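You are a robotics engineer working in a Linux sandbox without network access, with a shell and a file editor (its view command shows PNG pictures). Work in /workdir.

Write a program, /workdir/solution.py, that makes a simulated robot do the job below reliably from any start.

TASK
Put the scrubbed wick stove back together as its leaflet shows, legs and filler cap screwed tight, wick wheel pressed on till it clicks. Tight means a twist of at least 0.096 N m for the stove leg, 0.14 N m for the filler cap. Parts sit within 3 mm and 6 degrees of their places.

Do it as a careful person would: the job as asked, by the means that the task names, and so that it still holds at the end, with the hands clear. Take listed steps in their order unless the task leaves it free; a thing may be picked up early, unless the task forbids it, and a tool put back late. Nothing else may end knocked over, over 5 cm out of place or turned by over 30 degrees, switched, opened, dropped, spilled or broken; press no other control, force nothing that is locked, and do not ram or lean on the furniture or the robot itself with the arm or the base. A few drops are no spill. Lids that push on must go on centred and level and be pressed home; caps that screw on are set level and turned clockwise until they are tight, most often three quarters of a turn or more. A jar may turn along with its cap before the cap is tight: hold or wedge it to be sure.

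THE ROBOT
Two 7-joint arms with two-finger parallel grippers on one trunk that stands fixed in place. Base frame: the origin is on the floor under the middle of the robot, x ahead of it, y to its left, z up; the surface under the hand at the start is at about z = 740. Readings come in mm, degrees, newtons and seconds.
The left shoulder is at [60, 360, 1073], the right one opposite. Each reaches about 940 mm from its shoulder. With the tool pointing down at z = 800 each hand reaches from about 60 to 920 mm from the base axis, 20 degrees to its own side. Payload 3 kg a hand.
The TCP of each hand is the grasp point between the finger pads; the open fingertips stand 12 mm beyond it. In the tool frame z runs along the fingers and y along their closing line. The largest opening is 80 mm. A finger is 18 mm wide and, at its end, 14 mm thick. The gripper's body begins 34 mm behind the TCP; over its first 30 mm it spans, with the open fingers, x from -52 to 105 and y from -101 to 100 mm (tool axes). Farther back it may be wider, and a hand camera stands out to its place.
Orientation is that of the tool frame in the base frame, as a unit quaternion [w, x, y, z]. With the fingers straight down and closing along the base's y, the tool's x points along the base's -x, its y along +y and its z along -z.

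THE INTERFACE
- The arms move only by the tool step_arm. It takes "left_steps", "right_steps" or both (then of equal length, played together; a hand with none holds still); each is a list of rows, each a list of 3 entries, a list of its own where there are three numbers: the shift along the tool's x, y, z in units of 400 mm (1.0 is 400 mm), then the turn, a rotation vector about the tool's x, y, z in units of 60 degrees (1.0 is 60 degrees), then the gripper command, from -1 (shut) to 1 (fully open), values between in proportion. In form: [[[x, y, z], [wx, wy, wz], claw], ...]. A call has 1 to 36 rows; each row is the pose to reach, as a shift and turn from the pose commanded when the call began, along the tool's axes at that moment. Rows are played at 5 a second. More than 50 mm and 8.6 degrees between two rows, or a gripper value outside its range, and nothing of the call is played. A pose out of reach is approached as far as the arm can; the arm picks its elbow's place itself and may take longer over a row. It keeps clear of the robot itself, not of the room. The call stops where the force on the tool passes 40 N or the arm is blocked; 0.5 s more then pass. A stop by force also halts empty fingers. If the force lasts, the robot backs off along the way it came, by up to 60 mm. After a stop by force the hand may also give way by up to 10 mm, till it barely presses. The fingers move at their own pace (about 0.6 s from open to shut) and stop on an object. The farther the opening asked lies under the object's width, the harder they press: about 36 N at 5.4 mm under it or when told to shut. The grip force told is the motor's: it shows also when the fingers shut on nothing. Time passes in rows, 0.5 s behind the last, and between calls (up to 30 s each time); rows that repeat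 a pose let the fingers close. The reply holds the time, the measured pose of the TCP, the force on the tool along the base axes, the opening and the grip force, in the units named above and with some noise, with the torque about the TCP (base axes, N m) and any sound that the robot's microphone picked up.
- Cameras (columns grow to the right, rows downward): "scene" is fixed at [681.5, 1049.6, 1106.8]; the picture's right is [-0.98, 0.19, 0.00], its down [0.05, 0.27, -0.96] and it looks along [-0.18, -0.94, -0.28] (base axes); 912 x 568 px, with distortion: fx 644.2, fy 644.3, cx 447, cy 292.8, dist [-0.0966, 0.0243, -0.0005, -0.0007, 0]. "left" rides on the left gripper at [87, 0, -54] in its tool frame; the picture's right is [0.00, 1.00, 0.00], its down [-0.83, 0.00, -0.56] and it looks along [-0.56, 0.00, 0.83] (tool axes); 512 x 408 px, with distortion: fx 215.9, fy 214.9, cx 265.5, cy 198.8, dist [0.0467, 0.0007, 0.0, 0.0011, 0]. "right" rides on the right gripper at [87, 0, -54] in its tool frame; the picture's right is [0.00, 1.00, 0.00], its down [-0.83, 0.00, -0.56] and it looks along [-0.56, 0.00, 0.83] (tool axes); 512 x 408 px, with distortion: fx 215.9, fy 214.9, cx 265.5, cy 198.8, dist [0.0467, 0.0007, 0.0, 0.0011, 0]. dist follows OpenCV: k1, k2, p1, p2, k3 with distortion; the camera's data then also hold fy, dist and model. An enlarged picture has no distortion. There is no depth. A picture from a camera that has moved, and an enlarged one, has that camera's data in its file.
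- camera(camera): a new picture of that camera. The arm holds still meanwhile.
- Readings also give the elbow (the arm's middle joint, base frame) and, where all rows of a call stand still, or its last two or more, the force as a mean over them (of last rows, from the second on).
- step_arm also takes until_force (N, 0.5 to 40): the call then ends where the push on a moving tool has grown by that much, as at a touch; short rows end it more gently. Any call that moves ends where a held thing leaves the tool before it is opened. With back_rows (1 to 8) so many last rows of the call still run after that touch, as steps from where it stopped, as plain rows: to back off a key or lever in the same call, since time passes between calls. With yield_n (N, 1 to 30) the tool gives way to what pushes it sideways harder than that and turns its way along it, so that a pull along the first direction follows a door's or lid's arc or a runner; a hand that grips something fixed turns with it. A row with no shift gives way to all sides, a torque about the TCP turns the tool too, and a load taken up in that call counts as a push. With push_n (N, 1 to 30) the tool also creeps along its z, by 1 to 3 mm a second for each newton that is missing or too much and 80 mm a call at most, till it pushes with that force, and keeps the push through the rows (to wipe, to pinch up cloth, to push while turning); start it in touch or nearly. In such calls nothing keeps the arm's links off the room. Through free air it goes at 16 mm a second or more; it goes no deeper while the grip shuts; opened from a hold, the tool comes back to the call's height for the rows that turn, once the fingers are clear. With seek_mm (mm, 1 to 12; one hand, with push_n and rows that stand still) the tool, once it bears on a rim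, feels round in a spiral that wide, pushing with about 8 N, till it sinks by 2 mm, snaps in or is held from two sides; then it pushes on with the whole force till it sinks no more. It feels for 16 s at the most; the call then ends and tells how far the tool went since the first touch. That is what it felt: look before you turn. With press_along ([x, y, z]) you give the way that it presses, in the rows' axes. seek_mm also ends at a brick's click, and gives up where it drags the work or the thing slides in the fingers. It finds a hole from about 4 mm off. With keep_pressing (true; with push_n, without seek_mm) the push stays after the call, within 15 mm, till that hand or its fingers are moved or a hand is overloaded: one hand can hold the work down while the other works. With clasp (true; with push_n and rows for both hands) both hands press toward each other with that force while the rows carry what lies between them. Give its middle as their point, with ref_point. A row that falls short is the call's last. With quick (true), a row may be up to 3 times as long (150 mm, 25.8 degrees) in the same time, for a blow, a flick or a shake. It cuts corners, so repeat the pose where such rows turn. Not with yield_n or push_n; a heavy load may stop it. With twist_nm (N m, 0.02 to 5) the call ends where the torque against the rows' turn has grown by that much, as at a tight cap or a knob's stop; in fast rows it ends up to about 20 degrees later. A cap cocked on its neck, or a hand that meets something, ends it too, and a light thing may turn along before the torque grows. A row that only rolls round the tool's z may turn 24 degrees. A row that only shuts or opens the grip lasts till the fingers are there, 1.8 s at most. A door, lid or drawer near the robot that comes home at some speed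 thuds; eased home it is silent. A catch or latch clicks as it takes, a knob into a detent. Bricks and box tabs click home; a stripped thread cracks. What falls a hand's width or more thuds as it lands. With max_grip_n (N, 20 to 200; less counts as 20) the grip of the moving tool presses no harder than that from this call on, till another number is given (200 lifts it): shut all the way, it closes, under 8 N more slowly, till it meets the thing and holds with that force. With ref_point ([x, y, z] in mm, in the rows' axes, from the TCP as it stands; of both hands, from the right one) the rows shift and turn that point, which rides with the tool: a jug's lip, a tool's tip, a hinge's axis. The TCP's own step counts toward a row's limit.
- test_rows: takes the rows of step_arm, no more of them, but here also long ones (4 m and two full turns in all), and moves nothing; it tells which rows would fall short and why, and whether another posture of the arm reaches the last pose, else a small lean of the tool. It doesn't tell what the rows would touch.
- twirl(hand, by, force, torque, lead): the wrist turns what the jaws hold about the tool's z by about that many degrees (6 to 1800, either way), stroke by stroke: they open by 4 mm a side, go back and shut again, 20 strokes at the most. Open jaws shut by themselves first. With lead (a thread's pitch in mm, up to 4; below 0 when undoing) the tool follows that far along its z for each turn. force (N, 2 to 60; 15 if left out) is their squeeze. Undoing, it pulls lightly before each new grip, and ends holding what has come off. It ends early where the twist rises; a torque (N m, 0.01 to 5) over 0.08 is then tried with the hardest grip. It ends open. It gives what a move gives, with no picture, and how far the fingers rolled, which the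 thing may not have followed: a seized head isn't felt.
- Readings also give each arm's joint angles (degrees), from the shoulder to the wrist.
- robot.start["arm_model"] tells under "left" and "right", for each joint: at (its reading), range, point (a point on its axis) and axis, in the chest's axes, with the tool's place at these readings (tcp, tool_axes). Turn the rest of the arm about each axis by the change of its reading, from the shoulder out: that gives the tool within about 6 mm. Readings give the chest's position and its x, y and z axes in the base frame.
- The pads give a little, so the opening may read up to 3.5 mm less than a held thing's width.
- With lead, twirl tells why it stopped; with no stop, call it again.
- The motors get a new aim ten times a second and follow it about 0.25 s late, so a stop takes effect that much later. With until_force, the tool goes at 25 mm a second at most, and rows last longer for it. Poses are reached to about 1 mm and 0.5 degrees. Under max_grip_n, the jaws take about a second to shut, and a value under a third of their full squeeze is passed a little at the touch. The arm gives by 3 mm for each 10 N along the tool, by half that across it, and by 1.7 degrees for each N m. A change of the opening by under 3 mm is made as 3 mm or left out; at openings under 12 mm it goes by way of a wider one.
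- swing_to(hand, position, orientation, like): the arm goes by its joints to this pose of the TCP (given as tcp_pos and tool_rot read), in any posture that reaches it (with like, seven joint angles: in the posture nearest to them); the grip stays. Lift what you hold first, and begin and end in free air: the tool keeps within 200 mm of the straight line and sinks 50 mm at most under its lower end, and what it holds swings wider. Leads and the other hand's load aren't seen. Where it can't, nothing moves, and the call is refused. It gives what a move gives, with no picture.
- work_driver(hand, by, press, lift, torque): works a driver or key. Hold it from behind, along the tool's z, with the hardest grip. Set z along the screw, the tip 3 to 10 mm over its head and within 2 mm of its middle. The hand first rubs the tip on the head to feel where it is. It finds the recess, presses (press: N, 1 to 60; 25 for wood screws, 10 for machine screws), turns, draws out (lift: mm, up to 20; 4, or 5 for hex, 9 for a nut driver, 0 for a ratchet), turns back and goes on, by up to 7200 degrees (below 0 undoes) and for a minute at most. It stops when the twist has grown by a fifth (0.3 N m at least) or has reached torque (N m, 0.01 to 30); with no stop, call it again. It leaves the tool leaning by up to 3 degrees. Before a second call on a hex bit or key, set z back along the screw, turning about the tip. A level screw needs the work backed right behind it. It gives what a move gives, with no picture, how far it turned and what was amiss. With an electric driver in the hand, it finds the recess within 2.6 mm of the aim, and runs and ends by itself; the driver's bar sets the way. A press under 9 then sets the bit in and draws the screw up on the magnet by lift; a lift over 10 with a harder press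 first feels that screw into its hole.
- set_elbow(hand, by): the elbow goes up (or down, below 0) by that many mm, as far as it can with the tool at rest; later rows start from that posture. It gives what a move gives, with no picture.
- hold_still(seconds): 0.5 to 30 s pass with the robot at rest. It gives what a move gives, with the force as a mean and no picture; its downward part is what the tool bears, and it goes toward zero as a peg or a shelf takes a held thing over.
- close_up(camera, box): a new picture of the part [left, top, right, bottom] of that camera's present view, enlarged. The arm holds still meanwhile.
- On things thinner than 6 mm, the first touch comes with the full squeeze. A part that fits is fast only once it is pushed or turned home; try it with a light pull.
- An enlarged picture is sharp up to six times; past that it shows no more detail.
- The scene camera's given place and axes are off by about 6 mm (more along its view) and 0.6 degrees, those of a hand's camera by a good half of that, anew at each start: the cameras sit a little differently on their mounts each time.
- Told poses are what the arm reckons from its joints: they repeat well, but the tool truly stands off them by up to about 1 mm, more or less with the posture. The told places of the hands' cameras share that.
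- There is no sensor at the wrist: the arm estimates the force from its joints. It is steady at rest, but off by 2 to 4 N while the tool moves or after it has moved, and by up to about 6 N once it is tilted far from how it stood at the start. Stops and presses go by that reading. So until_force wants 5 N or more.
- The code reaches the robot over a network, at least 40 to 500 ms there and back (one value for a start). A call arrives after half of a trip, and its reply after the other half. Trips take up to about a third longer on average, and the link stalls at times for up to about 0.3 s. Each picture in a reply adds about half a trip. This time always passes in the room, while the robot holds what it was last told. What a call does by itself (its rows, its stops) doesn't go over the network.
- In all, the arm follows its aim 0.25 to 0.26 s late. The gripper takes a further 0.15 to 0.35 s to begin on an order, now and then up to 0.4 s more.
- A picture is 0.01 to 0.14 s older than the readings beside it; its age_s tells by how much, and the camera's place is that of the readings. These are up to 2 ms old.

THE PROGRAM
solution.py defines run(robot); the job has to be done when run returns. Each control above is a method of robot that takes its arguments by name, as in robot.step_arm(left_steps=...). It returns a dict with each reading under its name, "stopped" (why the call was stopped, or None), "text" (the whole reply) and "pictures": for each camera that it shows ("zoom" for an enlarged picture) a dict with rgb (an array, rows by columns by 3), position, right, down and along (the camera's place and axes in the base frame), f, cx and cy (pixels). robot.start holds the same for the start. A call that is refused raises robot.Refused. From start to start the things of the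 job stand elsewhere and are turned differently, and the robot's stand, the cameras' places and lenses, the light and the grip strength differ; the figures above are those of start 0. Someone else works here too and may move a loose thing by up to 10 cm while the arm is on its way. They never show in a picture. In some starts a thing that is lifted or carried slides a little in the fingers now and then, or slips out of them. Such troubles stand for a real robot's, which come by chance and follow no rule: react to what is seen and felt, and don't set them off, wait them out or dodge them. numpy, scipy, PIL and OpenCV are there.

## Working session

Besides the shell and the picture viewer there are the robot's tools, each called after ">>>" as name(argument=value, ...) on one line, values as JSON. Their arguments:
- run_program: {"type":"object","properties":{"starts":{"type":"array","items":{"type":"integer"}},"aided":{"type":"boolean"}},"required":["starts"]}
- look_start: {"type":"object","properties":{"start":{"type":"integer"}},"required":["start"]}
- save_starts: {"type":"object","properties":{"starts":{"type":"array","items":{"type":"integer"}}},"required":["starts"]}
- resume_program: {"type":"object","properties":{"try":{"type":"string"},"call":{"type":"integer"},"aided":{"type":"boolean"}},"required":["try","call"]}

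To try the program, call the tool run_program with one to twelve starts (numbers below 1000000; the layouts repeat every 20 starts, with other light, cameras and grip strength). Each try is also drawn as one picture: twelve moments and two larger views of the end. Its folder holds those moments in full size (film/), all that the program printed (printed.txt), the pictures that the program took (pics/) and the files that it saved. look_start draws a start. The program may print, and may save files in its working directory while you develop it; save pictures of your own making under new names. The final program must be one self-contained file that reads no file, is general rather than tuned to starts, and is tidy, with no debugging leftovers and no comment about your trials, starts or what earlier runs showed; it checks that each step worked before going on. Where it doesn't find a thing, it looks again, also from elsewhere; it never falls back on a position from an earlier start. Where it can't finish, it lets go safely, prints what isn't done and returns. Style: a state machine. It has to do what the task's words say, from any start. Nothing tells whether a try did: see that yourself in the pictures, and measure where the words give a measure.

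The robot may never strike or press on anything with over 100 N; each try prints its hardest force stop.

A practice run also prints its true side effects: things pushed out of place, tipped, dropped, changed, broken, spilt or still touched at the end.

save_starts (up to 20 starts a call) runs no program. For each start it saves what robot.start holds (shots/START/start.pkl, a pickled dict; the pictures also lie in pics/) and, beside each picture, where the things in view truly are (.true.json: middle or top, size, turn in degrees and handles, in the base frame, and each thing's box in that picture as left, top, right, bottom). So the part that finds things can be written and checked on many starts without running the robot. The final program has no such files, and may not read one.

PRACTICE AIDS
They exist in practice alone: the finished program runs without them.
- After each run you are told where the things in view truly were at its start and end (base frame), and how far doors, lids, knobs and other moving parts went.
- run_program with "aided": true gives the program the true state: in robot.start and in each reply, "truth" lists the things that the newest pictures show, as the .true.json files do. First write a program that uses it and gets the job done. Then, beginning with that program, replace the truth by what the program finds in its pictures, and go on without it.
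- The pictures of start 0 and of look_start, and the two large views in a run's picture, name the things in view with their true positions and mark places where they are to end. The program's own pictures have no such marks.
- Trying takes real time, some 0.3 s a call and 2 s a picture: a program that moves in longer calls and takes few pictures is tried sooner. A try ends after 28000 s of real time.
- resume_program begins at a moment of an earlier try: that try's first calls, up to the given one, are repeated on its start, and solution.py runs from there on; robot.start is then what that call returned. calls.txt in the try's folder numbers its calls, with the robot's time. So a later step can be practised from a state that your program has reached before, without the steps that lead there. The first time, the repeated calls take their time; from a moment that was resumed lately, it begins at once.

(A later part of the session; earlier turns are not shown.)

```bash
cd /workdir; cat src/32_bench.py
```

```text
# ---------------------------------------------------------------------------------------- bench


LEAFLET_GAP = 55        # the leaflet leans back from this far behind the mat
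WALL_GAP = 195          # a wall runs this far right of the mat
SILL_GAP = 150          # and, along the mat's front half, a window sill this far
WALL_HEIGHT = 1700
DOUBT = 0.75            # the trust in a part that seems to rest in an unlikely way
CLEAR = 0.56            # the likeness from which a part counts as clearly seen
SURE = 0.7              # that at which a search looks no further
BEYOND_DOUBT = 0.86     # that at which a fit is not tried again


class Relief:
    """The height of everything on the bench, in cells of a millimetre."""

    def __init__(self, corner, heights):
        self.corner, self.heights = corner, heights

    def cells(self, points):
        return tuple(np.clip(points[..., k] - self.corner[k] + 0.5, 0, self.heights.shape[k] - 1).astype(int)
                     for k in (0, 1))

    def under(self, points):
        return self.heights[self.cells(points)]

    def with_things(self, things):
        heights = self.heights.copy()
        for thing in things:
            points = apply(thing.pose, thing.shape.surface)
            np.maximum.at(heights, self.cells(points), points[:, 2].astype(np.float32))
        return Relief(self.corner, heights)

    def widened(self, *margins):
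        """A relief with a layer for each margin, in which everything is wider by that much."""
        brushes = [disc(margin) if margin < 12 else np.ones((2 * margin + 1,) * 2) for margin in margins]
        return Relief(self.corner, np.dstack([cv2.dilate(self.heights, brush) for brush in brushes]))

    def gaps(self, points, poses):
        """For each pose and layer, how high above the relief the lowest of the points stays."""
        return np.array([(placed_points[:, 2:] - self.under(placed_points).reshape(len(points), -1)).min(0)
                         for T in poses for placed_points in [apply(T, points)]])

    def resting(self, shape, T, shifts):
        """The level shifts of T, each given the height that sets the shape down on the relief."""
        hull, rise = apply(T, shape.hull), np.full(len(shifts), -np.inf)
        for points in np.array_split(hull, len(hull) // 12):
            rise = np.maximum(rise, (self.under(points[:, None] + shifts) - points[:, 2:]).max(0))
        return np.column_stack([shifts[:, :2], rise])


class Stove:
    """The tank and what is seated on it, as one shape in the tank's frame."""

    middle = EZ * TANK_TOP

    def __init__(self, tank, things):
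        self.parts = [Thing(thing.kind, inverse(tank.pose) @ thing.pose) for thing in things if thing.seated]

    def edges(self, eye):
        points, tangents = [], []
        for part in self.parts:
            own, along = part.shape.edges(apply(inverse(part.pose), eye))
            points.append(apply(part.pose, own))
            tangents.append(along @ part.pose[:3, :3].T)
        points, tangents = np.vstack(points), np.vstack(tangents)
        seen = ~screened(points, eye, self.parts)
        return points[seen], tangents[seen]


class Bench:
    """The table with its mat, the tank, and the things as they were last seen."""

    def __init__(self, tank, views):
        self.tank = Thing(TANK, tank, seated=True)
        self.things = [self.tank]
        self.level = tank[2, 3]
        corner, size = np.round(tank[:2, 3]) - (350, 750), (900, 1500)
        votes = sum(np.prod(plan_view(view, view.mask("white"), self.level, corner, size, 2), 0) for view in views)
        pale = cv2.morphologyEx(np.uint8(cv2.resize(votes, size[::-1]) > 0.9), cv2.MORPH_OPEN, np.ones((21, 21)))
        pale |= Relief(corner, np.zeros(size, np.float32)).with_things(self.things).heights > 0
        labels = ndimage.label(pale)[0]
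        counts = [(labels == labels[350, 750]).sum(axis) for axis in (1, 0)]
        self.mat = corner + np.transpose([np.flatnonzero(count > 0.3 * count.max())[[0, -1]] for count in counts])
        self.lay_out()

    def lay_out(self):
        """The ground that things rest on, and the room that the hands keep out of."""
        corner = self.mat[0] - 300
        (front, right), (back, left) = (self.mat - corner).astype(int)
        heights = np.full((back + 300, left + 300), self.level - MAT_THICKNESS, np.float32)
        heights[front:back + 1, right:left + 1] = self.level
        self.ground = Relief(corner, cv2.erode(heights, np.ones((9, 9))))
        rows, columns = np.indices(heights.shape, np.float32)
        leaflet = np.clip(1.7 * (rows - back - LEAFLET_GAP), 0, 280)
        wall = columns < right - np.where(rows < (front + back) / 2 + 20, SILL_GAP, WALL_GAP)
        self.room = Relief(corner, np.float32(np.where(wall, WALL_HEIGHT, heights + leaflet)))

    def others(self, thing):
        return [other for other in self.things if other is not thing]

    def unaccounted(self):
        """The kinds of part of which not all have been clearly seen."""
        return [kind for kind, count in STOCK.items() if kind is not SOCKET
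                and sum(thing.kind is kind and (thing.seated or thing.likeness > CLEAR) for thing in self.things) < count]

    def unknown_height(self):
        """How high something may stand where nothing is known to be."""
        return max([0] + [kind.shape.height for kind in self.unaccounted()])

    def holding(self, things):
        """The bench as it would be with these things on it."""
        bench = copy(self)
        bench.things = list(things)
        return bench

    def spots(self, step):
        """A grid over the mat and the table around it."""
        return grid_over(*(self.mat + [(-70, -165), (60, 190)]), step)

    def track_stove(self, views, screens, reach=0):
        """Moves the stove to where the views show it, up to reach mm away; returns whether they do."""
        stove = Stove(self.tank, self.things)

        def attempt(T):
            T = fit(views, stove, T, (1.5, 1.5, 1, 0, 0, 0.5), 2.5, screens=screens)
            return support(views, stove, T, screens, 1.0), raised(T, self.level - T[2, 3])

        share, best = attempt(self.tank.pose)
        if reach and share < 0.7:
            view = min(views, key=lambda view: np.linalg.norm(view.project(self.tank.middle) - view.centre))
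            starts = [self.tank.pose @ spin(yaw) for yaw in np.linspace(-reach, reach, 9) / 4]
            T, _ = max((slide(view, stove, T, reach, screens) for T in starts), key=lambda hit: hit[1])
            moved = attempt(fit(views, stove, T, (6, 6, 0, 0, 0, 4), 2 + reach / 25, screens=screens))
            if moved[0] > share + 0.12:
                share, best = moved
        if share < 0.45:
            return False
        for thing, part in zip([thing for thing in self.things if thing.seated], stove.parts):
            thing.pose = best @ part.pose
        return True

    def anchor(self, view, screens):
        """Corrects the place of a view by the stove, so that it measures from there."""
        T = fit([view], Stove(self.tank, self.things), self.tank.pose, (1, 1, 1, 0, 0, 0), 1.5, screens=screens)
        view.tool = self.tank.pose @ inverse(T) @ view.tool

    def grounded(self, views, thing):
        """The pose of a thing with the depth that follows from its resting on the ground, if it does."""
        gap = self.ground.gaps(thing.shape.hull, [thing.pose])[0, 0]
        if abs(gap) > 3:
            return thing.pose
        return fit(views, thing.shape, raised(thing.pose, -gap), (2, 2, 0, 0, 0, 0), 2, pose(thing.middle), self.others(thing))


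def grid_over(low, high, step):
    x, y = np.meshgrid(np.arange(low[0], high[0], step), np.arange(low[1], high[1], step))
    return np.column_stack([x.ravel(), y.ravel(), np.zeros(x.size)])


def turns_at(kind, tilt):
    """The orientations to try for a kind of part that rests at a tilt."""
    shape = kind.shape
    sweep = max(shape.height / 2, shape.radius) * np.sin(np.radians(tilt))
    count = max(sweep * (2.2 if shape.radius < 10 else 1.2), 8) if sweep > 1 else 1
    headings = np.linspace(0, 360, int(count), endpoint=False)
    return [spin(angle) @ pose(turn=EY * tilt) for angle in headings]


def painted(kind, T):
    """Points of a part that show its tint; steel shows it only where it faces up."""
    points = apply(T, kind.shape.painted)
    return points[points[:, 2] > points[:, 2].max() - 15] if kind.tint == "steel" else points


def best_two(scores):
    """The mean of the two best views' scores."""
    return np.sort(scores, 0)[-2:].mean(0)


def contrast_merit(view, shape, T, shifts):
    """How well the outline lies on the picture's edges, for each shift of T."""
    merit = np.zeros(len(shifts))
    tiles = shifts[:, :2] // 100 @ (1, 1000)
    for tile in np.unique(tiles):
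        chosen = tiles == tile
        there = pose(shifts[chosen].mean(0)) @ T
        own, _, normals = view.outline(shape, there)
        if len(own) >= 20:
            keep = np.linspace(0, len(own) - 1, 48).astype(int)
            pixels = view.project(apply(T, own[keep]) + shifts[chosen, None])
            across = normals[keep] * max(1.5, 1.2 * view.pixels_per_mm(there[:3, 3]))
            contrast = view.sample(view.smooth, pixels + across) - view.sample(view.smooth, pixels - across)
            merit[chosen] = np.sqrt(np.minimum(np.linalg.norm(contrast, axis=2) / 50, 1)).mean(1)
    return merit


class Search:
    """Looks in some views for parts of one kind, beside the things that are known."""

    def __init__(self, views, kind, bench, known):
        self.views, self.kind, self.shape, self.known = views, kind, kind.shape, known
        self.ground, self.relief = bench.ground, bench.ground.with_things(known)
        self.props = self.relief.widened(6)
        self.masks = [view.unclaimed(kind.tint, known) for view in views]

    def find(self, spots, count, hints=()):
        """The parts that show at the hinted poses or at the spots, the best first."""
        found = distinct([self.settle(T) for T in hints])
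        for rank, tilt in enumerate(self.kind.tilts):
            sure = [thing for thing in found if thing.likeness > SURE]
            if len(sure) >= count and (hints or rank > (self.shape.radius < 20)):
                break
            self.masks, tried = [view.unclaimed(self.kind.tint, self.known + sure[:count - 1]) for view in self.views], []
            for T in self.guesses(tilt, spots):
                middle = apply(T, self.shape.middle)
                axes = [axis for at, axis in tried if np.linalg.norm(at - middle) < max(self.shape.radius, 15)]
                if len(axes) < 3 and all(angle_between(axis, T[:3, 2]) > 15 for axis in axes):
                    tried.append((middle, T[:3, 2]))
                    thing = self.settle(T)
                    thing.likeness *= DOUBT if self.perched(thing) else 1
                    found = distinct(found + [thing])
                    if len(tried) > 2 * max(count - len(sure), 0) + 2:
                        break
        return found

    def guesses(self, tilt, spots):
        """Poses at which a part would rest on the relief and match the views, the likeliest first."""
        kind, shape = self.kind, self.shape
        turns = [placed(T, -painted(kind, T).mean(0)) for T in turns_at(kind, tilt)]
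        centres = spots + EZ * (self.relief.under(spots) - apply(turns[0], shape.hull)[:, 2].min())[:, None]
        span = np.linalg.norm(painted(kind, turns[0]), axis=1).min() + 6
        near = []
        for view, mask in zip(self.views, self.masks):
            gap, at = cv2.distanceTransform(np.uint8(mask == 0), cv2.DIST_L2, 3), view.project(centres)
            near.append((view.sample(gap, at) < span * view.pixels_per_mm(centres.mean(0))) & view.inside(at, 0))
        likely = best_two(near) >= (0.5 if kind.wick else 1)
        wicks = [view.mask("wick") if kind.wick else None for view in self.views]
        found = []
        for T in turns:
            shifts = self.relief.resting(shape, T, spots[likely])
            merit = np.zeros((len(self.views), len(shifts)))
            for row, view, mask, shown in zip(merit, self.views, self.masks, np.array(near)[:, likely]):
                at = view.project(painted(kind, T) + shifts[shown, None])
                row[shown] = (view.sample(mask, at) * view.inside(at)).mean(1)
            merit *= np.where(shifts[:, 2] > self.ground.resting(shape, T, shifts)[:, 2] + 5, DOUBT ** 2, 1)
            colour = best_two(merit)
            keep = np.argsort(-colour)[:min(6000 // len(turns) + 100, (colour > 0.25).sum())]
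            merit, shifts = np.sqrt(merit[:, keep]), shifts[keep]
            for row, view, wick in zip(merit, self.views, wicks):
                row[row > 0] *= contrast_merit(view, shape, T, shifts[row > 0])
                if kind.wick:
                    row *= 0.3 + 0.7 * view.sample(wick, view.project(apply(T, EZ * kind.wick) + shifts))
            found += [(value, T, shift) for value, shift in zip(best_two(merit), shifts)]
        return (pose(shift) @ T for _, T, shift in sorted(found, key=lambda entry: -entry[0]))

    def settle(self, T, reach=3.5):
        """The part that shows near T, either way round; it is taken as upright unless it clearly leans."""
        starts = [(T, 10)]
        if T[2, 2] > 0.97:
            starts.append((turned(T, swing(T[:3, 2], EZ), apply(T, self.shape.points.mean(0))), 0))
        if abs(T[2, 2]) < 0.5 or 180 in self.kind.tilts:
            starts.append((T @ turned(np.eye(4), EX * 180, self.shape.painted.mean(0)), 10))
        things = []
        for start, lean in starts:
            T = self.refine(start, lean, reach)
            trust = (0.9 if lean and start[2, 2] > 0.9 else 1) * (DOUBT if self.toppling(T) else 1)
            things.append(Thing(self.kind, T, trust * self.likeness(T)))
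        return max(things, key=lambda thing: thing.likeness)

    def polish(self, thing):
        """The best that fits make of a part from starts that are scattered round it."""
        scatter = np.random.default_rng(0)
        for _ in range(40):
            if thing.likeness > BEYOND_DOUBT:
                break
            start = pose(scatter.normal(0, (3, 3, 0.5))) @ turned(thing.pose, EZ * scatter.normal(0, 2), thing.middle)
            thing = max(thing, self.settle(start, 2.5), key=lambda seen: seen.likeness)
        return thing

    def refine(self, T, lean, reach):
        """Fits a part that is near T, letting it lean by about so many degrees."""
        shape, period = self.shape, self.kind.period
        shares = [view.inside(view.project(painted(self.kind, T))).mean() for view in self.views]
        views = [self.views[k] for k in np.argsort(shares)[-4:] if shares[k] > 0]
        across = unit(np.cross(EZ, T[:3, 2] + 1e-3 * EX))
        frame = pose(apply(T, shape.middle), EZ * heading(across))
        turns = (lean / 3, 0, lean) if abs(T[2, 2]) < 0.1 else (lean, lean, 2 * lean * abs(T[:2, 2]).max())
        T = fit(views, shape, T, (6, 6, 2.5 if lean else 1.5, *turns), reach, frame, self.known)
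        if period:
            yaws = np.arange(-period / 2, period / 2, 2.5)
            T = max((T @ spin(yaw) for yaw in yaws), key=lambda T: support(views, shape, T, self.known, 1.0))
            T = fit(views, shape, T, (3, 3, 1.5, lean, lean, 3), 2.5, screens=self.known)
        return T

    def likeness(self, T):
        """How well the views confirm a part by its edges, its colour and its standing out, from 0 to 1."""
        kind, shape, scores = self.kind, self.shape, []
        points = painted(kind, T)
        for view, mask in zip(self.views, self.masks):
            pixels = view.project(points)
            seen = view.inside(pixels) & ~screened(points, view.eye, self.known) & ~behind_fingers(view, points)
            if seen.mean() > 0.3:
                halo = view.project(apply(T, shape.halo[shape.beside(shape.halo, apply(inverse(T), view.eye))]))
                wick = view.sample(view.mask("wick"), view.project(apply(T, [EZ * kind.wick])))[0] if kind.wick else 1
                scores.append((support([view], shape, T, self.known, 0.9), view.sample(mask, pixels[seen]).mean(),
                               wick, view.sample(mask, halo).sum() / max(len(halo), 1)))
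        if not scores:
            return 0.0
        edges, colour, wick, halo = np.transpose(scores)
        hue = (colour.max() + best_two(colour)) / 2 * (0.3 + 0.7 * wick.mean()) * min(1.2 - halo.mean(), 1)
        return float(edges.mean() * np.sqrt(hue) * (1 if len(scores) >= min(2, len(self.views)) else 0.6))

    def perched(self, thing):
        """Whether a part seems to lie on or in another."""
        return abs(self.ground.gaps(self.shape.hull, [thing.pose])[0, 0]) > 6 or any(
            np.linalg.norm((thing.middle - other.middle)[:2]) < other.shape.radius - self.shape.radius
            for other in self.known if other.kind is not SOCKET)

    def toppling(self, T):
        """Whether a slender part at T would have nothing under one of its halves."""
        if self.shape.height < 4 * self.shape.radius or abs(T[2, 2]) > 0.8:
            return False
        points = apply(T, self.shape.surface[::5])
        borne = self.shape.surface[::5, 2][points[:, 2] < self.props.under(points)[:, 0] + 4] / self.shape.height
        return not ((borne < 0.55).any() and (borne > 0.45).any())


def distinct(things):
    """The best of the things, without those that overlap a better one."""
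    kept, cores = [], np.zeros((0, 3))
    for thing in sorted(things, key=lambda thing: -thing.likeness):
        core = apply(thing.pose, np.outer(np.linspace(0.1, 0.9, 7), 2 * thing.shape.middle))
        if (np.linalg.norm(core[:, None] - cores, axis=2) > 1.7 * thing.shape.radius).all():
            kept.append(thing)
            cores = np.vstack([cores, core])
    return kept
```

```bash
cd /workdir; cat src/35_kinematics.py src/40_arm.py
```

```text
# ----------------------------------------------------------------------------------- kinematics


class Chain:
    """The joints of one arm, to foresee its posture at a pose of the tool."""

    EASY = np.array([0, 10, 0, 110, 0, 65, -45.0])              # elbow up, wrist in the middle of its range
    STIFFNESS = np.array([0.1, 0.1, 1, 0.1, 0.6, 0.1, 0.05])    # how dear each joint's way from there is

    def __init__(self, start, side):
        model = start["arm_model"][side]
        chest = pose(start["chest position"])
        chest[:3, :3] = np.transpose(start["chest axes"])
        self.zero, self.range = np.array(model["at"]), np.array(model["range"])
        self.range[3, 0] = 36       # the arm is all but stretched there
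        self.points = apply(chest, model["point"])
        self.axes = np.array([unit(axis) for axis in model["axis"]]) @ chest[:3, :3].T
        tool = pose(model["tcp"])
        tool[:3, :3] = Rotation.from_matrix(np.transpose(model["tool_axes"])).as_matrix()
        self.tool = chest @ tool

    def forward(self, joints):
        """For rows of joint angles: the tool's poses, and a point on and the direction of each axis."""
        T = np.tile(np.eye(4), (len(joints), 1, 1))
        points, axes = [], []
        for point, axis, angle in zip(self.points, self.axes, (joints - self.zero).T):
            points.append(T[:, :3, :3] @ point + T[:, :3, 3])
            axes.append(T[:, :3, :3] @ axis)
            step = np.tile(np.eye(4), (len(joints), 1, 1))
            step[:, :3, :3] = Rotation.from_rotvec(np.outer(angle, axis), degrees=True).as_matrix()
            step[:, :3, 3] = point - step[:, :3, :3] @ point
            T = T @ step
        return T @ self.tool, np.stack(points, 1), np.stack(axes, 1)

    def solve(self, goals):
        """The easiest joint angles for each goal, and how far (mm or degrees) they fall short of it."""
        goals = np.asarray(goals)
        joints = np.tile(self.EASY, (len(goals), 1))
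        reach = goals[:, :2, 3] - self.points[0, :2]
        bearing = np.degrees(np.arctan2(reach[:, 1], reach[:, 0]))
        joints[:, 0] = bearing * np.sign(self.axes[0, 2])
        joints[:, 6] += wrap((yaw_of(goals) - bearing) * np.sign(self.axes[6, 2]) - self.EASY[6])
        for pull in [0.3] * 12 + [0] * 4:
            tools, points, axes = self.forward(joints)
            turn = Rotation.from_matrix(goals[:, :3, :3] @ tools[:, :3, :3].transpose(0, 2, 1)).as_rotvec(degrees=True)
            miss = np.hstack([(goals[:, :3, 3] - tools[:, :3, 3]) / 5, turn])
            J = np.concatenate([np.radians(np.cross(axes, tools[:, None, :3, 3] - points)) / 5, axes], 2)
            H = J @ J.transpose(0, 2, 1) + 0.002 * np.eye(7)
            g = J @ miss[..., None] + 0.002 * pull * (self.STIFFNESS * (self.EASY - joints))[..., None]
            step = np.linalg.solve(H, g)[..., 0]
            step /= np.maximum(abs(step).max(1, keepdims=True) / 25, 1)
            joints = np.clip(joints + step, self.range[:, 0] + 6, self.range[:, 1] - 6)
        return joints, abs(miss * (5, 5, 5, 1, 1, 1)).max(1)


# ------------------------------------------------------------------------------------------ arm


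class Trouble(Exception):
    """A step did not go as it should."""


class Arm:
    """One arm with its gripper and its camera."""

    def __init__(self, robot, side):
        self.robot, self.side = robot, side
        self.sign = 1 if side == "left" else -1
        self.chain = Chain(robot.start, side)
        self.lens = robot.start["pictures"][side]
        along = unit([-0.5616, 0, 0.8274])
        self.told_mount = pose((87, 0, -54))
        self.told_mount[:3, :3] = np.column_stack([EY, np.cross(along, EY), along])
        self.mount, self.white = self.told_mount, np.ones(3, np.float32)
        self.calibrated = False
        self.claw = 1.0
        self.clicked = False
        self.read(robot.start)

    def read(self, reply):
        w, x, y, z = reply[self.side + "_tool_rot"]
        self.tool = pose(reply[self.side + "_tcp_pos"], Rotation.from_quat([x, y, z, w]).as_rotvec(degrees=True))
        self.opening = reply[self.side + "_gripper_width"]
        self.joints = np.array(reply[self.side + "_joint angles"])
        self.force = np.array(reply[self.side + "_contact_force"])
        self.clicked |= bool(re.search("heard:.*(snap|click)", reply["text"]))
        return reply

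    def rows(self, poses):
        steps = [inverse(self.tool) @ T for T in poses]
        return {self.side + "_steps": [[(s[:3, 3] / 400).tolist(), (turn_of(s) / 60).tolist(), self.claw]
                                       for s in steps]}

    def play(self, poses, **options):
        """Runs through poses, one row each; returns whether a touch that was asked for ended it."""
        for first in range(0, len(poses), 36):
            stopped = self.read(self.robot.step_arm(**self.rows(poses[first:first + 36]), **options))["stopped"]
            if stopped and "force" in stopped and "until_force" in options:
                return True
            if stopped:
                raise Trouble(stopped)
        return False

    def unwound(self, T, last_joint):
        """The yaw of a pose, counted on past a half turn as the last joint is."""
        near = heading(T[:3, 3] - self.chain.points[0]) + last_joint * np.sign(self.chain.axes[6, 2])
        return near + wrap(yaw_of(T) - near)

    def route(self, goals, pace=40.0, start=None):
        """Rows through the goals; the hand yaws the way round that its last joint allows."""
        start = self.tool if start is None else start
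        joints = self.joints if start is self.tool else self.chain.solve([start])[0][0]
        keys = [np.hstack([start[:3, 3], swing(-EZ, start[:3, 2]), self.unwound(start, joints[6])])]
        for T, joints in zip(goals, self.chain.solve(goals)[0]):
            yaw = keys[-1][6] + wrap(yaw_of(T) - keys[-1][6])
            if abs(yaw - keys[-1][6]) > 10:
                yaw = self.unwound(T, joints[6])
            keys.append(np.hstack([T[:3, 3], swing(-EZ, T[:3, 2]), yaw]))
        rows = []
        for a, b in zip(keys, keys[1:]):
            count = int(max(np.linalg.norm((b - a)[:3]) / pace, np.linalg.norm((b - a)[3:]) / 7)) + 1
            rows += [pose(k[:3], k[3:6]) @ hand_pose((0, 0, 0), k[6]) for k in np.linspace(a, b, count + 1)[1:]]
        return rows

    def can_follow(self, goals):
        rows = self.route(goals)
        stride = len(rows) // 35 + 1
        return "fall short" not in self.robot.test_rows(**self.rows(rows[::-stride][::-1]))["text"]

    def drawn_in(self, goal):
        """The goal, shifted level toward the shoulder as far as it takes to reach it."""
        inward = unit((self.chain.points[0] - goal[:3, 3]) * (1, 1, 0))
        goals = [pose(inward * shift) @ goal for shift in range(0, 300, 20)]
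        return goals[np.argmax(self.chain.solve(goals)[1] < 1)]

    def go(self, *goals, pace=40.0):
        self.play(self.route(goals, pace) + [goals[-1]])
        miss = inverse(goals[-1]) @ self.tool
        if np.linalg.norm(miss[:3, 3]) > 8 or np.linalg.norm(turn_of(miss)) > 4:
            raise Trouble(f"the {self.side} arm fell short")

    def feel(self, goal, force, pace=5.0):
        """Goes slowly to the goal; returns whether something pushed back with that force first."""
        return self.play(self.route([goal], pace) + [goal], until_force=force)

    def creep(self, goal):
        """Goes slowly to a goal with nothing in the way."""
        if self.feel(goal, 12, 5.0 if lean_of(goal) < 35 else 2.5):
            raise Trouble(f"the {self.side} hand met something")

    def seek(self, reach, force):
        """Presses straight down and feels round for a way in."""
        self.read(self.robot.step_arm(**self.rows([self.tool] * 3), push_n=force, seek_mm=reach,
                                      press_along=(-self.tool[2, :3]).tolist()))

    def lift_elbow(self):
        """Raises the elbow, which swings out little by little as the arm follows rows."""
        postures = np.vstack([self.joints, self.chain.solve([self.tool])[0]])
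        now, easy = self.chain.forward(postures)[1][:, 3]
        if np.linalg.norm(easy - now) > 40 and easy[2] > now[2]:
            self.read(self.robot.set_elbow(hand=self.side, by=float(easy[2] - now[2] + 5)))

    def unwind(self):
        """Goes by the joints into the easiest posture; the tool needs free air for it."""
        easy = self.chain.solve([self.tool])[0][0]
        if abs(easy - self.joints).max() > 25:
            x, y, z, w = Rotation.from_matrix(self.tool[:3, :3]).as_quat()
            self.read(self.robot.swing_to(hand=self.side, position=self.tool[:3, 3].tolist(),
                                          orientation=[w, x, y, z], like=easy.tolist()))

    def twirl(self, angle, torque, pitch):
        """Turns what the jaws hold along a thread; returns how far, and whether the twist rose to the torque."""
        reply = self.robot.twirl(hand=self.side, by=angle, force=15, torque=torque, lead=pitch * np.sign(angle))
        self.read(reply)
        self.aim_jaws(self.opening)
        return abs(float(re.search(r"rolled: (\S+)", reply["text"])[1])), "torque asked" in (reply["stopped"] or "")

    def aim_jaws(self, opening):
        """Sets the opening that the next rows ask for."""
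        self.claw = float(np.clip(opening / 40 - 1, -1, 1))

    def set_jaws(self, opening):
        self.aim_jaws(opening)
        self.play([self.tool] * 4)

    def aimed(self, point, distance, yaw, pitch):
        """The tool pose that puts the point in the middle of the picture."""
        T = hand_pose((0, 0, 0), yaw, pitch)
        return placed(T, point - apply(T @ self.mount, EZ * distance))

    def shoot(self, box):
        height, width = self.lens["rgb"].shape[:2]
        box = np.clip(np.round(box), 0, (width, height, width, height)).astype(int).tolist()
        picture = self.robot.close_up(camera=self.side, box=box)["pictures"]["zoom"]
        axes = np.column_stack([picture["right"], picture["down"], picture["along"]])
        tool = self.tool.copy()
        tool[:3, :3] = Rotation.from_matrix(axes @ self.told_mount[:3, :3].T).as_matrix()
        return View(picture, tool, self.mount, self.opening, self.white)

    def overview(self):
        """The widest picture that the fingers stay out of."""
        f, cx, cy = self.lens["f"], self.lens["cx"], self.lens["cy"]
        return self.shoot((cx - 0.78 * f, cy - 0.92 * f, cx + 0.78 * f, cy + 0.32 * f))

    def look(self, points, margin):
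        """An enlarged picture that holds the points and margin mm around them."""
        q = apply(inverse(self.tool @ self.mount), np.atleast_2d(points))
        flat = q[:, :2] / np.maximum(q[:, 2:], 10)
        flat *= 1 + self.lens["dist"][0] * (flat ** 2).sum(1, keepdims=True)
        pixels = self.lens["f"] * flat + (self.lens["cx"], self.lens["cy"])
        border = margin * self.lens["f"] / np.maximum(q[:, 2:], 10)
        size = np.array(self.lens["rgb"].shape[1::-1])
        low, high = np.clip((pixels - border).min(0), 0, size), np.clip((pixels + border).max(0), 0, size)
        half = size * max(((high - low) / size).max(), 1 / 6) / 2
        middle = np.clip((low + high) / 2, half, size - half)
        return self.shoot(np.concatenate([middle - half, middle + half]))
```

```bash
cd /workdir; cat src/50_plan.py; cat dev/debug.py
```

```text
# ------------------------------------------------------------------------------------- planning


def box_points(boxes, step):
    """Points on the faces of boxes that are given by opposite corners."""
    points = []
    for low, high in boxes:
        axes = [np.linspace(a, b, int((b - a) / step) + 2) for a, b in zip(low, high)]
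        grid = np.stack(np.meshgrid(*axes), -1).reshape(-1, 3)
        points.append(grid[((grid == low) | (grid == high)).any(1)])
    return np.vstack(points)


@lru_cache
def finger_points(opening):
    return box_points(finger_boxes(opening), 3.5)


HAND_BODY = box_points([
    ((-23, -101, -45), (23, 101, -34)), ((-31, -102, -150), (31, 102, -45)),        # the gripper's housing
    ((-52, -16, -78), (-28, 16, -43)), ((-46, -46, -290), (46, 46, -107)),          # its plug; the wrist
    ((67, -13, -82), (106, 13, -49)), ((31, -8, -100), (70, 8, -70))], 9)           # the camera and its stalk
HAND_SWEEP = np.vstack([circle(0, 0, -34, radius, 24) for radius in (50, 106)])      # the housing as it rolls
FOREARM_BALL = np.vstack([[(0, 0, -40)], circle(0, 0, -28, 28, 8), circle(0, 0, 0, 40, 8)])
FOREARM_SHELL = (0, 42, 84)     # it stands out along the axis of the sixth joint, toward the other arm
MARGINS = np.array([1, 3, 6, 10, 20])
BARRED = 1000.0         # the cost of what can't be done
DETOUR = 9.0            # the cost of setting a part down on the mat to take it anew
EASY_REACH = 660        # parts are set down no farther ahead, where there is room
STEEPEST = 62           # the most that a hand may lean
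PITCHES = range(-150, 151, 15)      # between the fingers and the axis of a part
UPRIGHT_PITCHES = range(-60, 61, 15)
ENDWISE_SLANTS = [(0, 0), (-15, 0), (15, 0), (-30, 0), (30, 0), *product((-10, 0, 10), (-6, 6))]    # turn and shift
AWKWARD = 18            # the cost of a plan above which other ways are weighed
CLEARANCE = 22          # between the things and what passes over them
GRASP_ROOMS = [(10, 0), (5, 4)]     # by how much the jaws are wider than the part when they come down, at what cost


def forearm_gaps(arm, joints, layers):
    """For rows of joint angles, how high the forearm stays above the widest layer of a relief."""
    _, points, axes = arm.chain.forward(joints)
    forearm = np.linspace(points[:, 3], points[:, 4], 7)
    skin = np.vstack([forearm - arm.sign * out * axes[:, 5] for out in FOREARM_SHELL])[..., None, :] + FOREARM_BALL
    return (skin[..., 2] - layers.under(skin)[..., -1]).min((0, 2))


@dataclass
class Plan:
    """How a part gets from where it is to where it is set down."""
    cost: float
    arm: Arm
    grasp: np.ndarray           # the tool's pose at the pick
    held: np.ndarray            # the part's pose in the tool frame
    width: float                # of the part between the pads
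    opening: float              # of the jaws as they come down
    origin: np.ndarray          # the part's pose where it is taken
    target: np.ndarray          # and where it is let go
    homeward: bool              # whether that is its place on the stove

    @property
    def release(self):
        return self.target @ inverse(self.held)

    def resembles(self, other):
        return self.arm is other.arm and all(np.allclose(a[:3, :3], b[:3, :3], atol=0.2) for a, b in (
            (self.grasp, other.grasp), (self.release, other.release)))


class Site:
    """Rates poses of a hand that deals with one thing among all the others."""

    def __init__(self, bench, thing=None):
        self.bench, self.thing = bench, thing
        self.relief = bench.room.with_things(bench.others(thing))
        self.layers = self.relief.widened(*MARGINS)

    def crowding(self, poses, opening):
        """The cost of coming straight down to each pose, which grows as things get near."""
        fingers = self.layers.gaps(finger_points(opening), poses) < 0.8
        body = self.layers.gaps(HAND_BODY, poses) < 1 + MARGINS / 2
        return fingers @ (BARRED, 4, 1.5, 0.5, 0) + body @ (0, BARRED, 3, 1, 0.5)

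    def strain(self, arm, poses):
        """The cost of each pose to an arm: of joints near their ends, and of its forearm near things."""
        joints, short = arm.chain.solve(poses)
        spare = abs(joints[..., None] - arm.chain.range).min(2)
        barred = (short > 1) | (forearm_gaps(arm, joints, self.layers) < MARGINS[-1])
        return (BARRED * barred + 5 * np.exp(-spare / 14).sum(1) + abs(joints[:, [2, 4]]).sum(1) / 70
                + (lean_of(poses) / 34) ** 3)

    def cost(self, arm, poses, opening):
        poses = np.asarray(poses)
        cost = BARRED * (lean_of(poses) > STEEPEST)
        for rate in (lambda some: self.crowding(some, opening), lambda some: self.strain(arm, some)):
            if (cost < BARRED).any():
                cost[cost < BARRED] += rate(poses[cost < BARRED])
        return cost

    def holds(self, anyhow):
        """Grips of the thing, each with the frame that it lies in and the thing's pose to go with it.

        With anyhow, those count too that serve only to bring a fallen part to a better spot.
        """
        kind, shape, T = self.thing.kind, self.thing.shape, self.thing.pose
        if not kind.period:
            T = pose(T[:3, 3], EZ * heading(T[:3, 2])) @ pose(turn=EY * self.thing.tilt)
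        grips = [kind.grip]
        if anyhow and self.thing.tilt > 45:
            grips += [replace(grip, tips=np.linspace(grip.band[0] - 13, grip.band[1] - 7, 9))
                      for grip in (kind.grip, kind.spare_grip) if grip]
        holds = [(grip, T @ spin(angle), T @ spin(0 if kind.period else angle))
                 for grip in grips for angle in grip.angles]
        if anyhow and shape.height < 60:
            endwise, across = Grip(shape.height, (-4, 4), (-5,)), T @ pose(shape.middle, -90 * EY)
            holds += [(endwise, across @ spin(angle + slant) @ pose(EX * shift), T) for angle in (-90, 90)
                      for slant, shift in ENDWISE_SLANTS[:None if shape.height > 4 * shape.radius else 1]]
        return [hold for hold in holds if abs(hold[1][2, 1]) <= 0.2]

    def grasps(self, pitches, anyhow):
        """Cost, tool pose, pose in the hand, width and opening for all ways to take hold of the thing."""
        own, found = self.bench.ground.with_things([self.thing]).widened(0, 3), []
        for grip, frame, part in self.holds(anyhow):
            line = np.outer(np.arange(*grip.band, 0.5), EZ)
            for pitch, tip, offset in product(pitches, grip.tips, {grip.offset, -grip.offset}):
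                along, aslant = polar(1, pitch)
                aim = frame @ hand_pose((0, offset, tip + max(12 * along, -7 * along) + 9 * abs(aslant)), 0, pitch)
                for room, risk in GRASP_ROOMS if lean_of(aim) <= STEEPEST else []:
                    opening = grip.width + room
                    gap = min(relief.gaps(finger_points(opening), [aim])[0, 0] for relief in (self.layers, own))
                    grasp = raised(aim, max(1.5 - gap, 0))
                    x, _, z = apply(inverse(grasp) @ frame, line).T
                    contact = 0.5 * ((abs(x) < 7.8) & (abs(z - 2.5) < 8.3)).sum()
                    if contact >= 4 and own.gaps(HAND_BODY, [grasp])[0, 1] > 2:
                        cost = risk + 18 / min(contact, 9) + 20 * abs(grasp[2, 1]) + min(abs(pitch), 30) / 20
                        cost += self.crowding([grasp], opening)[0]
                        found.append((cost, grasp, inverse(grasp) @ part, grip.width, opening))
                        break
        return [entry for entry in found if entry[0] < BARRED]

    def picks(self, arms, pitches, anyhow):
        """The grasps that an arm can reach, each with its cost and that arm; the first arm is preferred."""
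        grasps = self.grasps(pitches, anyhow)
        poses = np.array([entry[1] for entry in grasps])
        picks = [(cost + strain + 2 * rank, arm, *grasp) for rank, arm in enumerate(arms if grasps else [])
                 for (cost, *grasp), strain in zip(grasps, self.strain(arm, poses)) if strain < BARRED]
        return sorted(picks, key=lambda pick: pick[0])

    def plans(self, arms, targets, pitches, homeward):
        """The ways to bring the thing to one of the targets."""
        plans, known, targets = [], {}, np.array(targets)
        for cost, arm, grasp, held, width, opening in self.picks(arms, pitches, not homeward) if len(targets) else []:
            cost += 0 if homeward else DETOUR
            if cost > min([BARRED] + [plan.cost + 2 for plan in plans]):
                break
            releases, key = targets @ inverse(held), (arm, *np.round(held * (20, 20, 20, 1)).flat)
            if key not in known:
                known[key] = self.cost(arm, releases, width)
            costs = cost + known[key] + abs(wrap(yaw_of(releases) - yaw_of(grasp))) / 200
            plans += [Plan(costs[k], arm, grasp, held, width, opening, grasp @ held, targets[k], homeward)
                      for k in np.argsort(costs)[:2] if costs[k] < BARRED]
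        return plans

    def rests(self, tilts, count=3, away_from=None):
        """Poses, at so many free spots of the mat, in which the thing can be set down."""
        shape = self.thing.shape
        reach = shape.radius + (shape.height / 2 if any(tilts) else 0)
        free = ndimage.distance_transform_edt(abs(self.relief.heights - self.bench.level) < 1)
        spots = grid_over(*self.bench.mat, 10)
        room = np.minimum(Relief(self.relief.corner, free).under(spots) - reach, 60)
        merit = room - np.linalg.norm(spots[:, :2] - self.thing.middle[:2], axis=1) / 15 - BARRED * (room < 5)
        merit -= np.maximum(spots[:, 0] - EASY_REACH, 0) / 2
        if away_from:
            merit -= BARRED * (np.linalg.norm(spots[:, :2] - away_from.middle[:2], axis=1) < 150 + reach)
        poses = []
        for _ in range(count):
            if merit.max() < -BARRED / 2:
                break
            spot = spots[merit.argmax()]
            merit -= BARRED * (np.linalg.norm(spots - spot, axis=1) < 100)
            for yaw, tilt, roll in product(range(0, 360, 20), tilts, (0, 180) if any(tilts) else (0,)):
                T = pose(spot, EZ * yaw) @ pose(turn=EY * tilt) @ pose(-shape.middle, EZ * roll)
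                poses.append(raised(T, self.bench.level + 0.5 - apply(T, shape.hull)[:, 2].min()))
        return poses

    def uprighting(self, arms):
        """The ways to set the thing down so that it comes to stand."""
        return (self.plans(arms, self.rests([0]), PITCHES, False)
                or self.plans(arms, self.rests([self.thing.kind.steady]), PITCHES, False))

    def laying(self, arms, homes):
        """The ways to lay the thing down so that it can then be brought home or stood up."""
        if self.thing.tilt > 120:
            return self.plans(arms, self.rests([90, 105]), PITCHES, False)
        rests, ahead, outlook = self.rests([90], 6), copy(self), []
        for T in rests[::2]:
            ahead.thing = Thing(self.thing.kind, T)
            onward = ahead.plans(arms, homes, UPRIGHT_PITCHES, True) if homes else ahead.uprighting(arms)
            outlook += 2 * [min([BARRED] + [plan.cost for plan in onward])]
        limit = min([BARRED] + [cost + 4 for cost in outlook])
        return self.plans(arms, [T for T, cost in zip(rests, outlook) if cost < limit], PITCHES, False)

    def obstacle(self, arms):
        """A loose thing in the way of the grasp that the fewest of them bar; None if there is none."""
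        others = self.bench.others(self.thing)
        loose = [other for other in others if other.kind.grip and not other.seated
                 and np.linalg.norm(other.middle - self.thing.middle) < 150 + other.shape.radius]
        picks = Site(self.bench.holding(set(others) - set(loose)), self.thing).picks(arms, PITCHES, True)
        if not picks or not loose:
            return None
        bars = np.array([[site.crowding([grasp], opening)[0] >= BARRED for _, _, grasp, *_, opening in picks]
                         for other in loose for site in [Site(self.bench.holding([other]))]])
        best = np.argmin([pick[0] for pick in picks] + 5 * bars.sum(0) + BARRED * ~bars.any(0))
        return loose[bars[:, best].argmax()] if bars.any() else None

    def rise(self, points, poses, margin=20):
        """By how much the poses must be raised for the points to clear everything within margin."""
        return -self.layers.gaps(points, poses)[:, list(MARGINS).index(margin)].min()

    def lifts(self, arm, rows, load, floor):
        """By how much each row of a way must be raised for the arm and its load to pass over the things."""
        points = np.vstack([HAND_BODY[::4], finger_points(80)[::8], load[::len(load) // 300 + 1]])
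        lowest, heights = np.array([apply(T, points)[:, 2].min() for T in rows]), np.array(rows)[:, 2, 3]
        widest = self.layers.heights[..., -1:]
        things = Relief(self.layers.corner, np.where(widest < WALL_HEIGHT, widest, TABLE_HEIGHT))
        gaps = np.minimum(things.gaps(points, rows)[:, 0], forearm_gaps(arm, arm.chain.solve(rows)[0], things))
        levels = ndimage.maximum_filter1d(heights + np.maximum(CLEARANCE - gaps, floor - lowest), 3)
        arch = np.minimum(np.maximum.accumulate(levels), np.maximum.accumulate(levels[::-1])[::-1])
        return np.maximum(arch - heights, 0)

    def viewpoints(self, arm, floor):
        """Tool poses above floor for two looks at the thing from different sides."""
        shape, T = self.thing.shape, self.thing.pose
        nearest = max(170, 2.6 * shape.radius, 1.6 * shape.height)
        poses = []
        for yaw, pitch in product(range(-180, 180, 20), (-5, 12)):
            for distance in np.arange(nearest, 700, 20):
                view = arm.aimed(self.thing.middle, distance, yaw, pitch)
                if view[2, 3] > floor and self.rise(HAND_SWEEP, [view]) < -60:
                    poses.append(view)
                    break
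        poses = np.array(poses)
        eyes = (poses @ arm.mount)[:, :3, 3]
        points = apply(T, shape.points[::3])
        hidden = np.array([screened(points, eye, self.bench.others(self.thing)).mean() for eye in eyes])
        cost = self.cost(arm, poses, 80) + 8 * hidden + np.linalg.norm(eyes - self.thing.middle, axis=1) / 100
        first = np.argmin(cost + abs(wrap(yaw_of(poses) - yaw_of(arm.tool))) / 100)
        rays = np.cross(eyes - self.thing.middle, T[:3, 2]) if self.thing.tilt > 45 else eyes - self.thing.middle
        apart = np.array([angle_between(ray, rays[first]) for ray in rays])
        return poses[first], poses[np.argmin(cost + abs(apart - 42) / 6)]


import pickle, time, base64, traceback, zlib
np.set_printoptions(precision=2, suppress=True, linewidth=200)
SKIP = []; LIMIT = 3; DROPS = {}
ALL = open('all.txt', 'w'); T0 = time.time()
LOG = open('log.txt', 'w'); META = []; SNAPS = []; RESUME = None
KINDS = {k.name: k for k in [TANK, *STOCK]}
def log(*a): print(*a, file=LOG, flush=True)
class Proxy:
    def __init__(s, robot): s.r, s.n, s.start, s.Refused, s.t = robot, 0, robot.start, robot.Refused, 0
    def __getattr__(s, name):
        def call(**k):
            s.n += 1
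            try: r = getattr(s.r, name)(**k)
            except s.Refused as e: log(f'    #{s.n} {name} REFUSED {e}'); raise
            s.t = r.get('t', s.t)
            opts = {a: np.round(b, 2).tolist() if not isinstance(b, str) else b for a, b in k.items() if 'steps' not in a}
            if name not in ('test_rows', 'close_up'):
                side = k.get('hand') or ('left' if 'left_steps' in k else 'right')
                print(s.n, name, side, len(k.get(side + '_steps', [])), opts, 't', s.t, 'real %.0f' % (time.time() - T0), *[r[side + x] for x in ('_tcp_pos', '_contact_force', '_moment', '_gripper_width', '_joint angles')], r['stopped'], file=ALL, flush=True)
            if name == 'test_rows':
                if 'fall short' in r['text']: log(f'    #{s.n} test_rows', r['text'][:150].replace('\n', ' '))
            elif name != 'close_up':
                side = k.get('hand') or ('left' if 'left_steps' in k else 'right')
                extra = ' | '.join(l for l in r['text'].split('\n') if not l.startswith(('left', 'right', 't:', 'chest')))
                if r['stopped'] or extra.strip() or name != 'step_arm' or 'push_n' in k or k.get('until_force', 12) != 12:
                    log(f"    #{s.n} {name} {opts} p{r[side+'_tcp_pos']} F{r[side+'_contact_force']} w{r[side+'_gripper_width']} {extra.replace('the force on the tool changed by as much as was asked','touch').split('; the commanded')[0][:260]}")
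            return r
        return call
def snap(A):
    d = dict(arms=[(a.mount, a.white, a.calibrated, a.claw, a.clicked, a.chain.__dict__, {k: (v if k != 'rgb' else v.shape) for k, v in a.lens.items()}) for a in A.arms], arm=A.arms.index(A.arm),
             todo=[(s.kind.name, list(s.spots)) for s in A.todo], simple={k: getattr(A, k) for k in ('tank', 'holding', 'surveys', 'troubles', 'attempts')})
    if A.bench:
        d['things'] = [(t.kind.name, t.pose, t.likeness, t.seated, t.tries) for t in A.bench.things]
        d['bench'] = (A.bench.level, A.bench.mat); d['thing'] = A.bench.things.index(A.thing) if A.thing in A.bench.things else None
    if A.move: d['move'] = dict(A.move.__dict__, arm=A.arms.index(A.move.arm))
    return pickle.dumps(d)
def restore(robot, blob):
    d = pickle.loads(blob); A = Assembly.__new__(Assembly); A.robot = robot; A.arms = []
    for side, (mount, white, cal, claw, sounds, chain, lens) in zip(('left', 'right'), d['arms']):
        c = Chain.__new__(Chain); c.__dict__.update(chain); keep = Chain.__init__
        Chain.__init__ = lambda s, *a: s.__dict__.update(chain)
        robot.start.setdefault('pictures', {})[side] = dict(lens, rgb=np.zeros(lens['rgb']))
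        a = Arm(robot, side); Chain.__init__ = keep
        a.mount, a.white, a.calibrated, a.claw, a.clicked = mount, white, cal, claw, sounds; A.arms.append(a)
    A.arm = A.arms[d['arm']]; A.__dict__.update(d['simple']); A.bench = A.site = A.thing = A.move = A.blocked = None
    A.todo = [replace(next(s for s in LEAFLET if s.kind.name == n), spots=sp) for n, sp in d['todo']]
    if 'things' in d:
        b = A.bench = Bench.__new__(Bench); b.things = [Thing(KINDS[n], *r) for n, *r in d['things']]; b.tank = b.things[0]
        b.level, b.mat = d['bench']; b.lay_out()
        A.thing = b.things[d['thing']] if d['thing'] is not None else None; A.site = Site(b, A.thing)
    if 'move' in d: A.move = Plan(**dict(d['move'], arm=A.arms[d['move']['arm']]))
    return A
def run(robot):
    P = Proxy(robot); first = State.CALIBRATE
    if RESUME: P.n, first = RESUME[0], State[RESUME[1]]
    A = restore(P, zlib.decompress(base64.b64decode(RESUME[2]))) if RESUME else Assembly(P)
    A.todo = [s for s in A.todo if s.kind.name not in SKIP]
    shoot = Arm.shoot
    def shoot2(s, box):
        v = shoot(s, box); META.append(dict(call=P.n, state=len(SNAPS) - 1, f=v.focal, cx=v.centre[0], cy=v.centre[1], tool=v.tool, mount=v.mount, opening=v.opening, white=v.white, side=s.side)); return v
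    Arm.shoot = shoot2
    G = globals(); mih, ts = measure_in_hand, Bench.track_stove
    def mih2(view, kind, held, grasp):
        r = mih(view, kind, held, grasp)
        if r is not None: log(f'    #{P.n} in hand: shift', (r - held)[:3, 3], 'turn', turn_of(r @ inverse(held)), 'support %.2f' % support([view], kind.shape, view.tool @ r))
        return r
    def ts2(s, views, screens, *k):
        b = s.tank.pose; r = ts(s, views, screens, *k)
        log('    stove', r, (s.tank.pose - b)[:2, 3], 'yaw %.2f' % heading(s.tank.pose[:3, 0]), 'support %.2f' % support(views, Stove(s.tank, s.things), s.tank.pose, screens, 1.0)); return r
    G['measure_in_hand'], Bench.track_stove = mih2, ts2
    rng, go = np.random.default_rng(int(abs(sum(robot.start['left_tcp_pos'])) * 10 + robot.start['pictures']['left']['f'] * 100)), Arm.go
    def go2(s, *goals, pace=40.0):
        if pace == 30.0 and A.move.homeward and DROPS.get(A.thing.kind.name, 0) > 0 and A.troubles == 0 and (A.thing.kind not in (HOLDER, LEG) or rng.random() < DROPS[A.thing.kind.name] / len(A.step.spots)):
            DROPS[A.thing.kind.name] -= 1
            rows = (s.route(goals, pace) + [goals[-1]] * 3)[:36]; k = int(rng.integers(0, len(rows) - 4)); R = s.rows(rows[:k + 3])
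            for r in R[s.side + '_steps'][k:]: r[2] = float(np.clip((s.opening + 16) / 40 - 1, -1, 1))
            s.read(P.step_arm(**R)); log(f'    DROP at row {k} of {len(rows) - 3}', s.tool[:3, 3]); s.play([s.tool] * 4); s.set_jaws(0)
            A.holding = False
            raise Trouble('dropped')
        return go(s, *goals, pace=pace)
    Arm.go = go2
    def wrap_state(name):
        f = getattr(A, name)
        def g():
            SNAPS.append((P.n, name.upper(), snap(A))); t0 = time.time()
            pickle.dump((META, SNAPS), open('meta.pkl', 'wb'))
            log(f'[{len(SNAPS)-1}] #{P.n} t{P.t:.0f} r{time.time()-T0:.0f} {name.upper()}', A.thing.kind.name if A.thing and name not in ('choose', 'survey') else '')
            before = A.thing.pose.copy() if A.thing else None
            if A.troubles > LIMIT and name in ('survey', 'plan'):
                if not DROPS or A.step.kind in (TROUGH, LEG, PLATE) or (A.step.kind is NARROW_SLEEVE and len(A.todo) < 2): return State.FINISH
                log('  !!!! GIVE UP', A.step.kind.name); A.troubles = 0; A.holding = False
                if A.step.kind is NARROW_SLEEVE: A.todo = [x for x in A.todo if x.kind is not SPREADER]
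                if len(A.step.spots) > 1: del A.step.spots[0]
                else: del A.todo[0]
                if A.thing in A.bench.things and not A.thing.seated: A.thing.tries += 9
                return State.CHOOSE
            try: r = f()
            except (Trouble, P.Refused) as e:
                log('  !!!!', e)
                if DROPS and 'to be seen' in str(e) or 'no way' in str(e) and DROPS: A.troubles += LIMIT
                raise
            except Exception: log(traceback.format_exc()); raise
            finally: pickle.dump((META, SNAPS), open('meta.pkl', 'wb'))
            th, m = A.thing, A.move
            if name == 'calibrate': log('    tank', A.tank[:3, 3], heading(A.tank[:3, 0]))
            if name == 'survey': log('   ', '; '.join(f'{t.kind.name[-7:]} {t.middle.round().astype(int).tolist()} {t.tilt:.0f} l{t.likeness:.2f}' for t in A.bench.things if not t.seated and t.kind is not SOCKET), f'{time.time()-t0:.0f}s')
            if name == 'locate': log('    at', th.middle, 'by', th.middle - apply(before, th.shape.middle), f'tilt {th.tilt:.1f} like {th.likeness:.2f} {time.time()-t0:.0f}s')
            if name == 'plan' and m: log(f'    {m.arm.side} cost {m.cost:.1f} yaw {yaw_of(m.grasp):.0f}>{yaw_of(m.release):.0f} lean {lean_of(m.grasp):.0f}>{lean_of(m.release):.0f} home {m.homeward} -> {r.name}')
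            if name == 'pick': log('    last look', (th.pose - before)[:3, 3], 'width', A.arm.opening, 'joints', A.arm.joints.round())
            if name in ('seat', 'fasten'): log(f'    left {A.height_left():.1f} side', (A.arm.tool @ m.held - m.target)[:2, 3], 'F', A.arm.force)
            if name == 'verify':
                O = A.bench.others(th); T = fit(A.views, th.shape, th.pose, (3, 3, 3, 0, 0, 0), 3, screens=O)
                rel = inverse(A.bench.tank.pose) @ T; log('    sits', rel[:3, 3], f'tilt {th.tilt:.1f} support {support(A.views, th.shape, T, O, .8):.2f}', r.name)
            return r
        setattr(A, name, g)
    for s in State:
        if s is not State.DONE: wrap_state(s.name.lower())
    t0 = time.time(); A.run(first); log('END', P.t, round(time.time() - t0))
```

```bash
cd /workdir; cat dev/lg.sh; W=230 dev/lg.sh 021_start40 78 92; ls runs/021_start40 | head -20
```

```text
#!/bin/bash
# lg.sh run from to
grep -v "^\[.*CHOOSE\|^\[.*RELEASE\|until_force': 18\|^\[.* PLAN" /workdir/runs/$1/log.txt | sed 's/step_arm //; s/until_force/uf/; s/stopped in row/row/; s/ (\(left\|right\) hand)//' | awk -v a=${2:-0} -v b=${3:-999} '/^\[/{n=substr($1,2)+0} n>=a&&n<=b' | cut -c1-${W:-200}
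[78] #583 t1472 r3419 RECOVER wick holder
    #585 {'uf': 25} p[585.5, 25.3, 936.6] F[-0.1, -1.2, -0.2] w6.0 
[79] #585 t1478 r3424 SURVEY 
    stove True [0.03 0.76] yaw -0.45 support 0.82
    stove True [-0.15  0.06] yaw -0.39 support 0.82
    p plate [725, 420, 755] 0 l0.79; jacket [758, 5, 797] 0 l0.76; t stand [736, -365, 764] 0 l0.90;  trough [526, -155, 761] 0 l0.82;  sleeve [691, -143, 785] 0 l0.65;  sleeve [643, 227, 785] 0 l0.58; preader [496, -280, 761] 0 l
[81] #643 t1595 r3963 LOCATE wick holder
    at [518.91 230.36 769.96] by [ 0.52 -0.12  0.19] tilt 0.0 like 0.79 33s
    left cost 2.8 yaw -42>-40 lean 0>0 home True -> PICK
[83] #648 t1634 r4003 PICK wick holder
    last look [ 0.12  0.43 -0.  ] width 10.7 joints [ 10.  19.   5. 141.  -5.  20. -22.]
[84] #656 t1657 r4031 CARRY wick holder
    #659 in hand: shift [-0.29 -0.04  0.37] turn [ 0.21 -0.87  0.  ] support 0.88
    stove True [ 0.11 -0.11] yaw -0.43 support 0.96
[85] #659 t1661 r4051 SEAT wick holder
    #661 {'uf': 12} p[589.3, 25.7, 865.5] F[0.2, 1.3, 0.8] w10.7 row 3: touch
  !!!! the left hand met something
[86] #661 t1664 r4070 RECOVER wick holder
[87] #661 t1664 r4070 CARRY wick holder
    #664 in hand: shift [ 1.17  0.05 -0.19] turn [0.09 1.6  0.  ] support 0.77
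[88] #664 t1670 r4088 SEAT wick holder
    #667 in hand: shift [0.15 0.13 0.  ] turn [-0.23  0.08  0.  ] support 0.86
    #669 {'uf': 7} p[519.2, 229.6, 782.7] F[-0.2, -1.0, 1.2] w10.7 
    left 0.3 side [-0.67  0.26] F [-0.2 -1.   1.2]
[90] #671 t1681 r4104 LOCATE wick holder
    at [518.16 230.85 769.96] by [-0.76  0.49  0.  ] tilt 0.0 like 0.86 8s
    left cost 2.8 yaw -39>-40 lean 0>0 home True -> PICK
[92] #676 t1689 r4117 PICK wick holder
    last look [ 0.07  0.59 -0.  ] width 10.7 joints [  9.  19.   6. 141.  -4.  20. -20.]
all.txt
calls.txt
film
film.png
log.txt
meta.pkl
pics
printed.txt
solution.py
```

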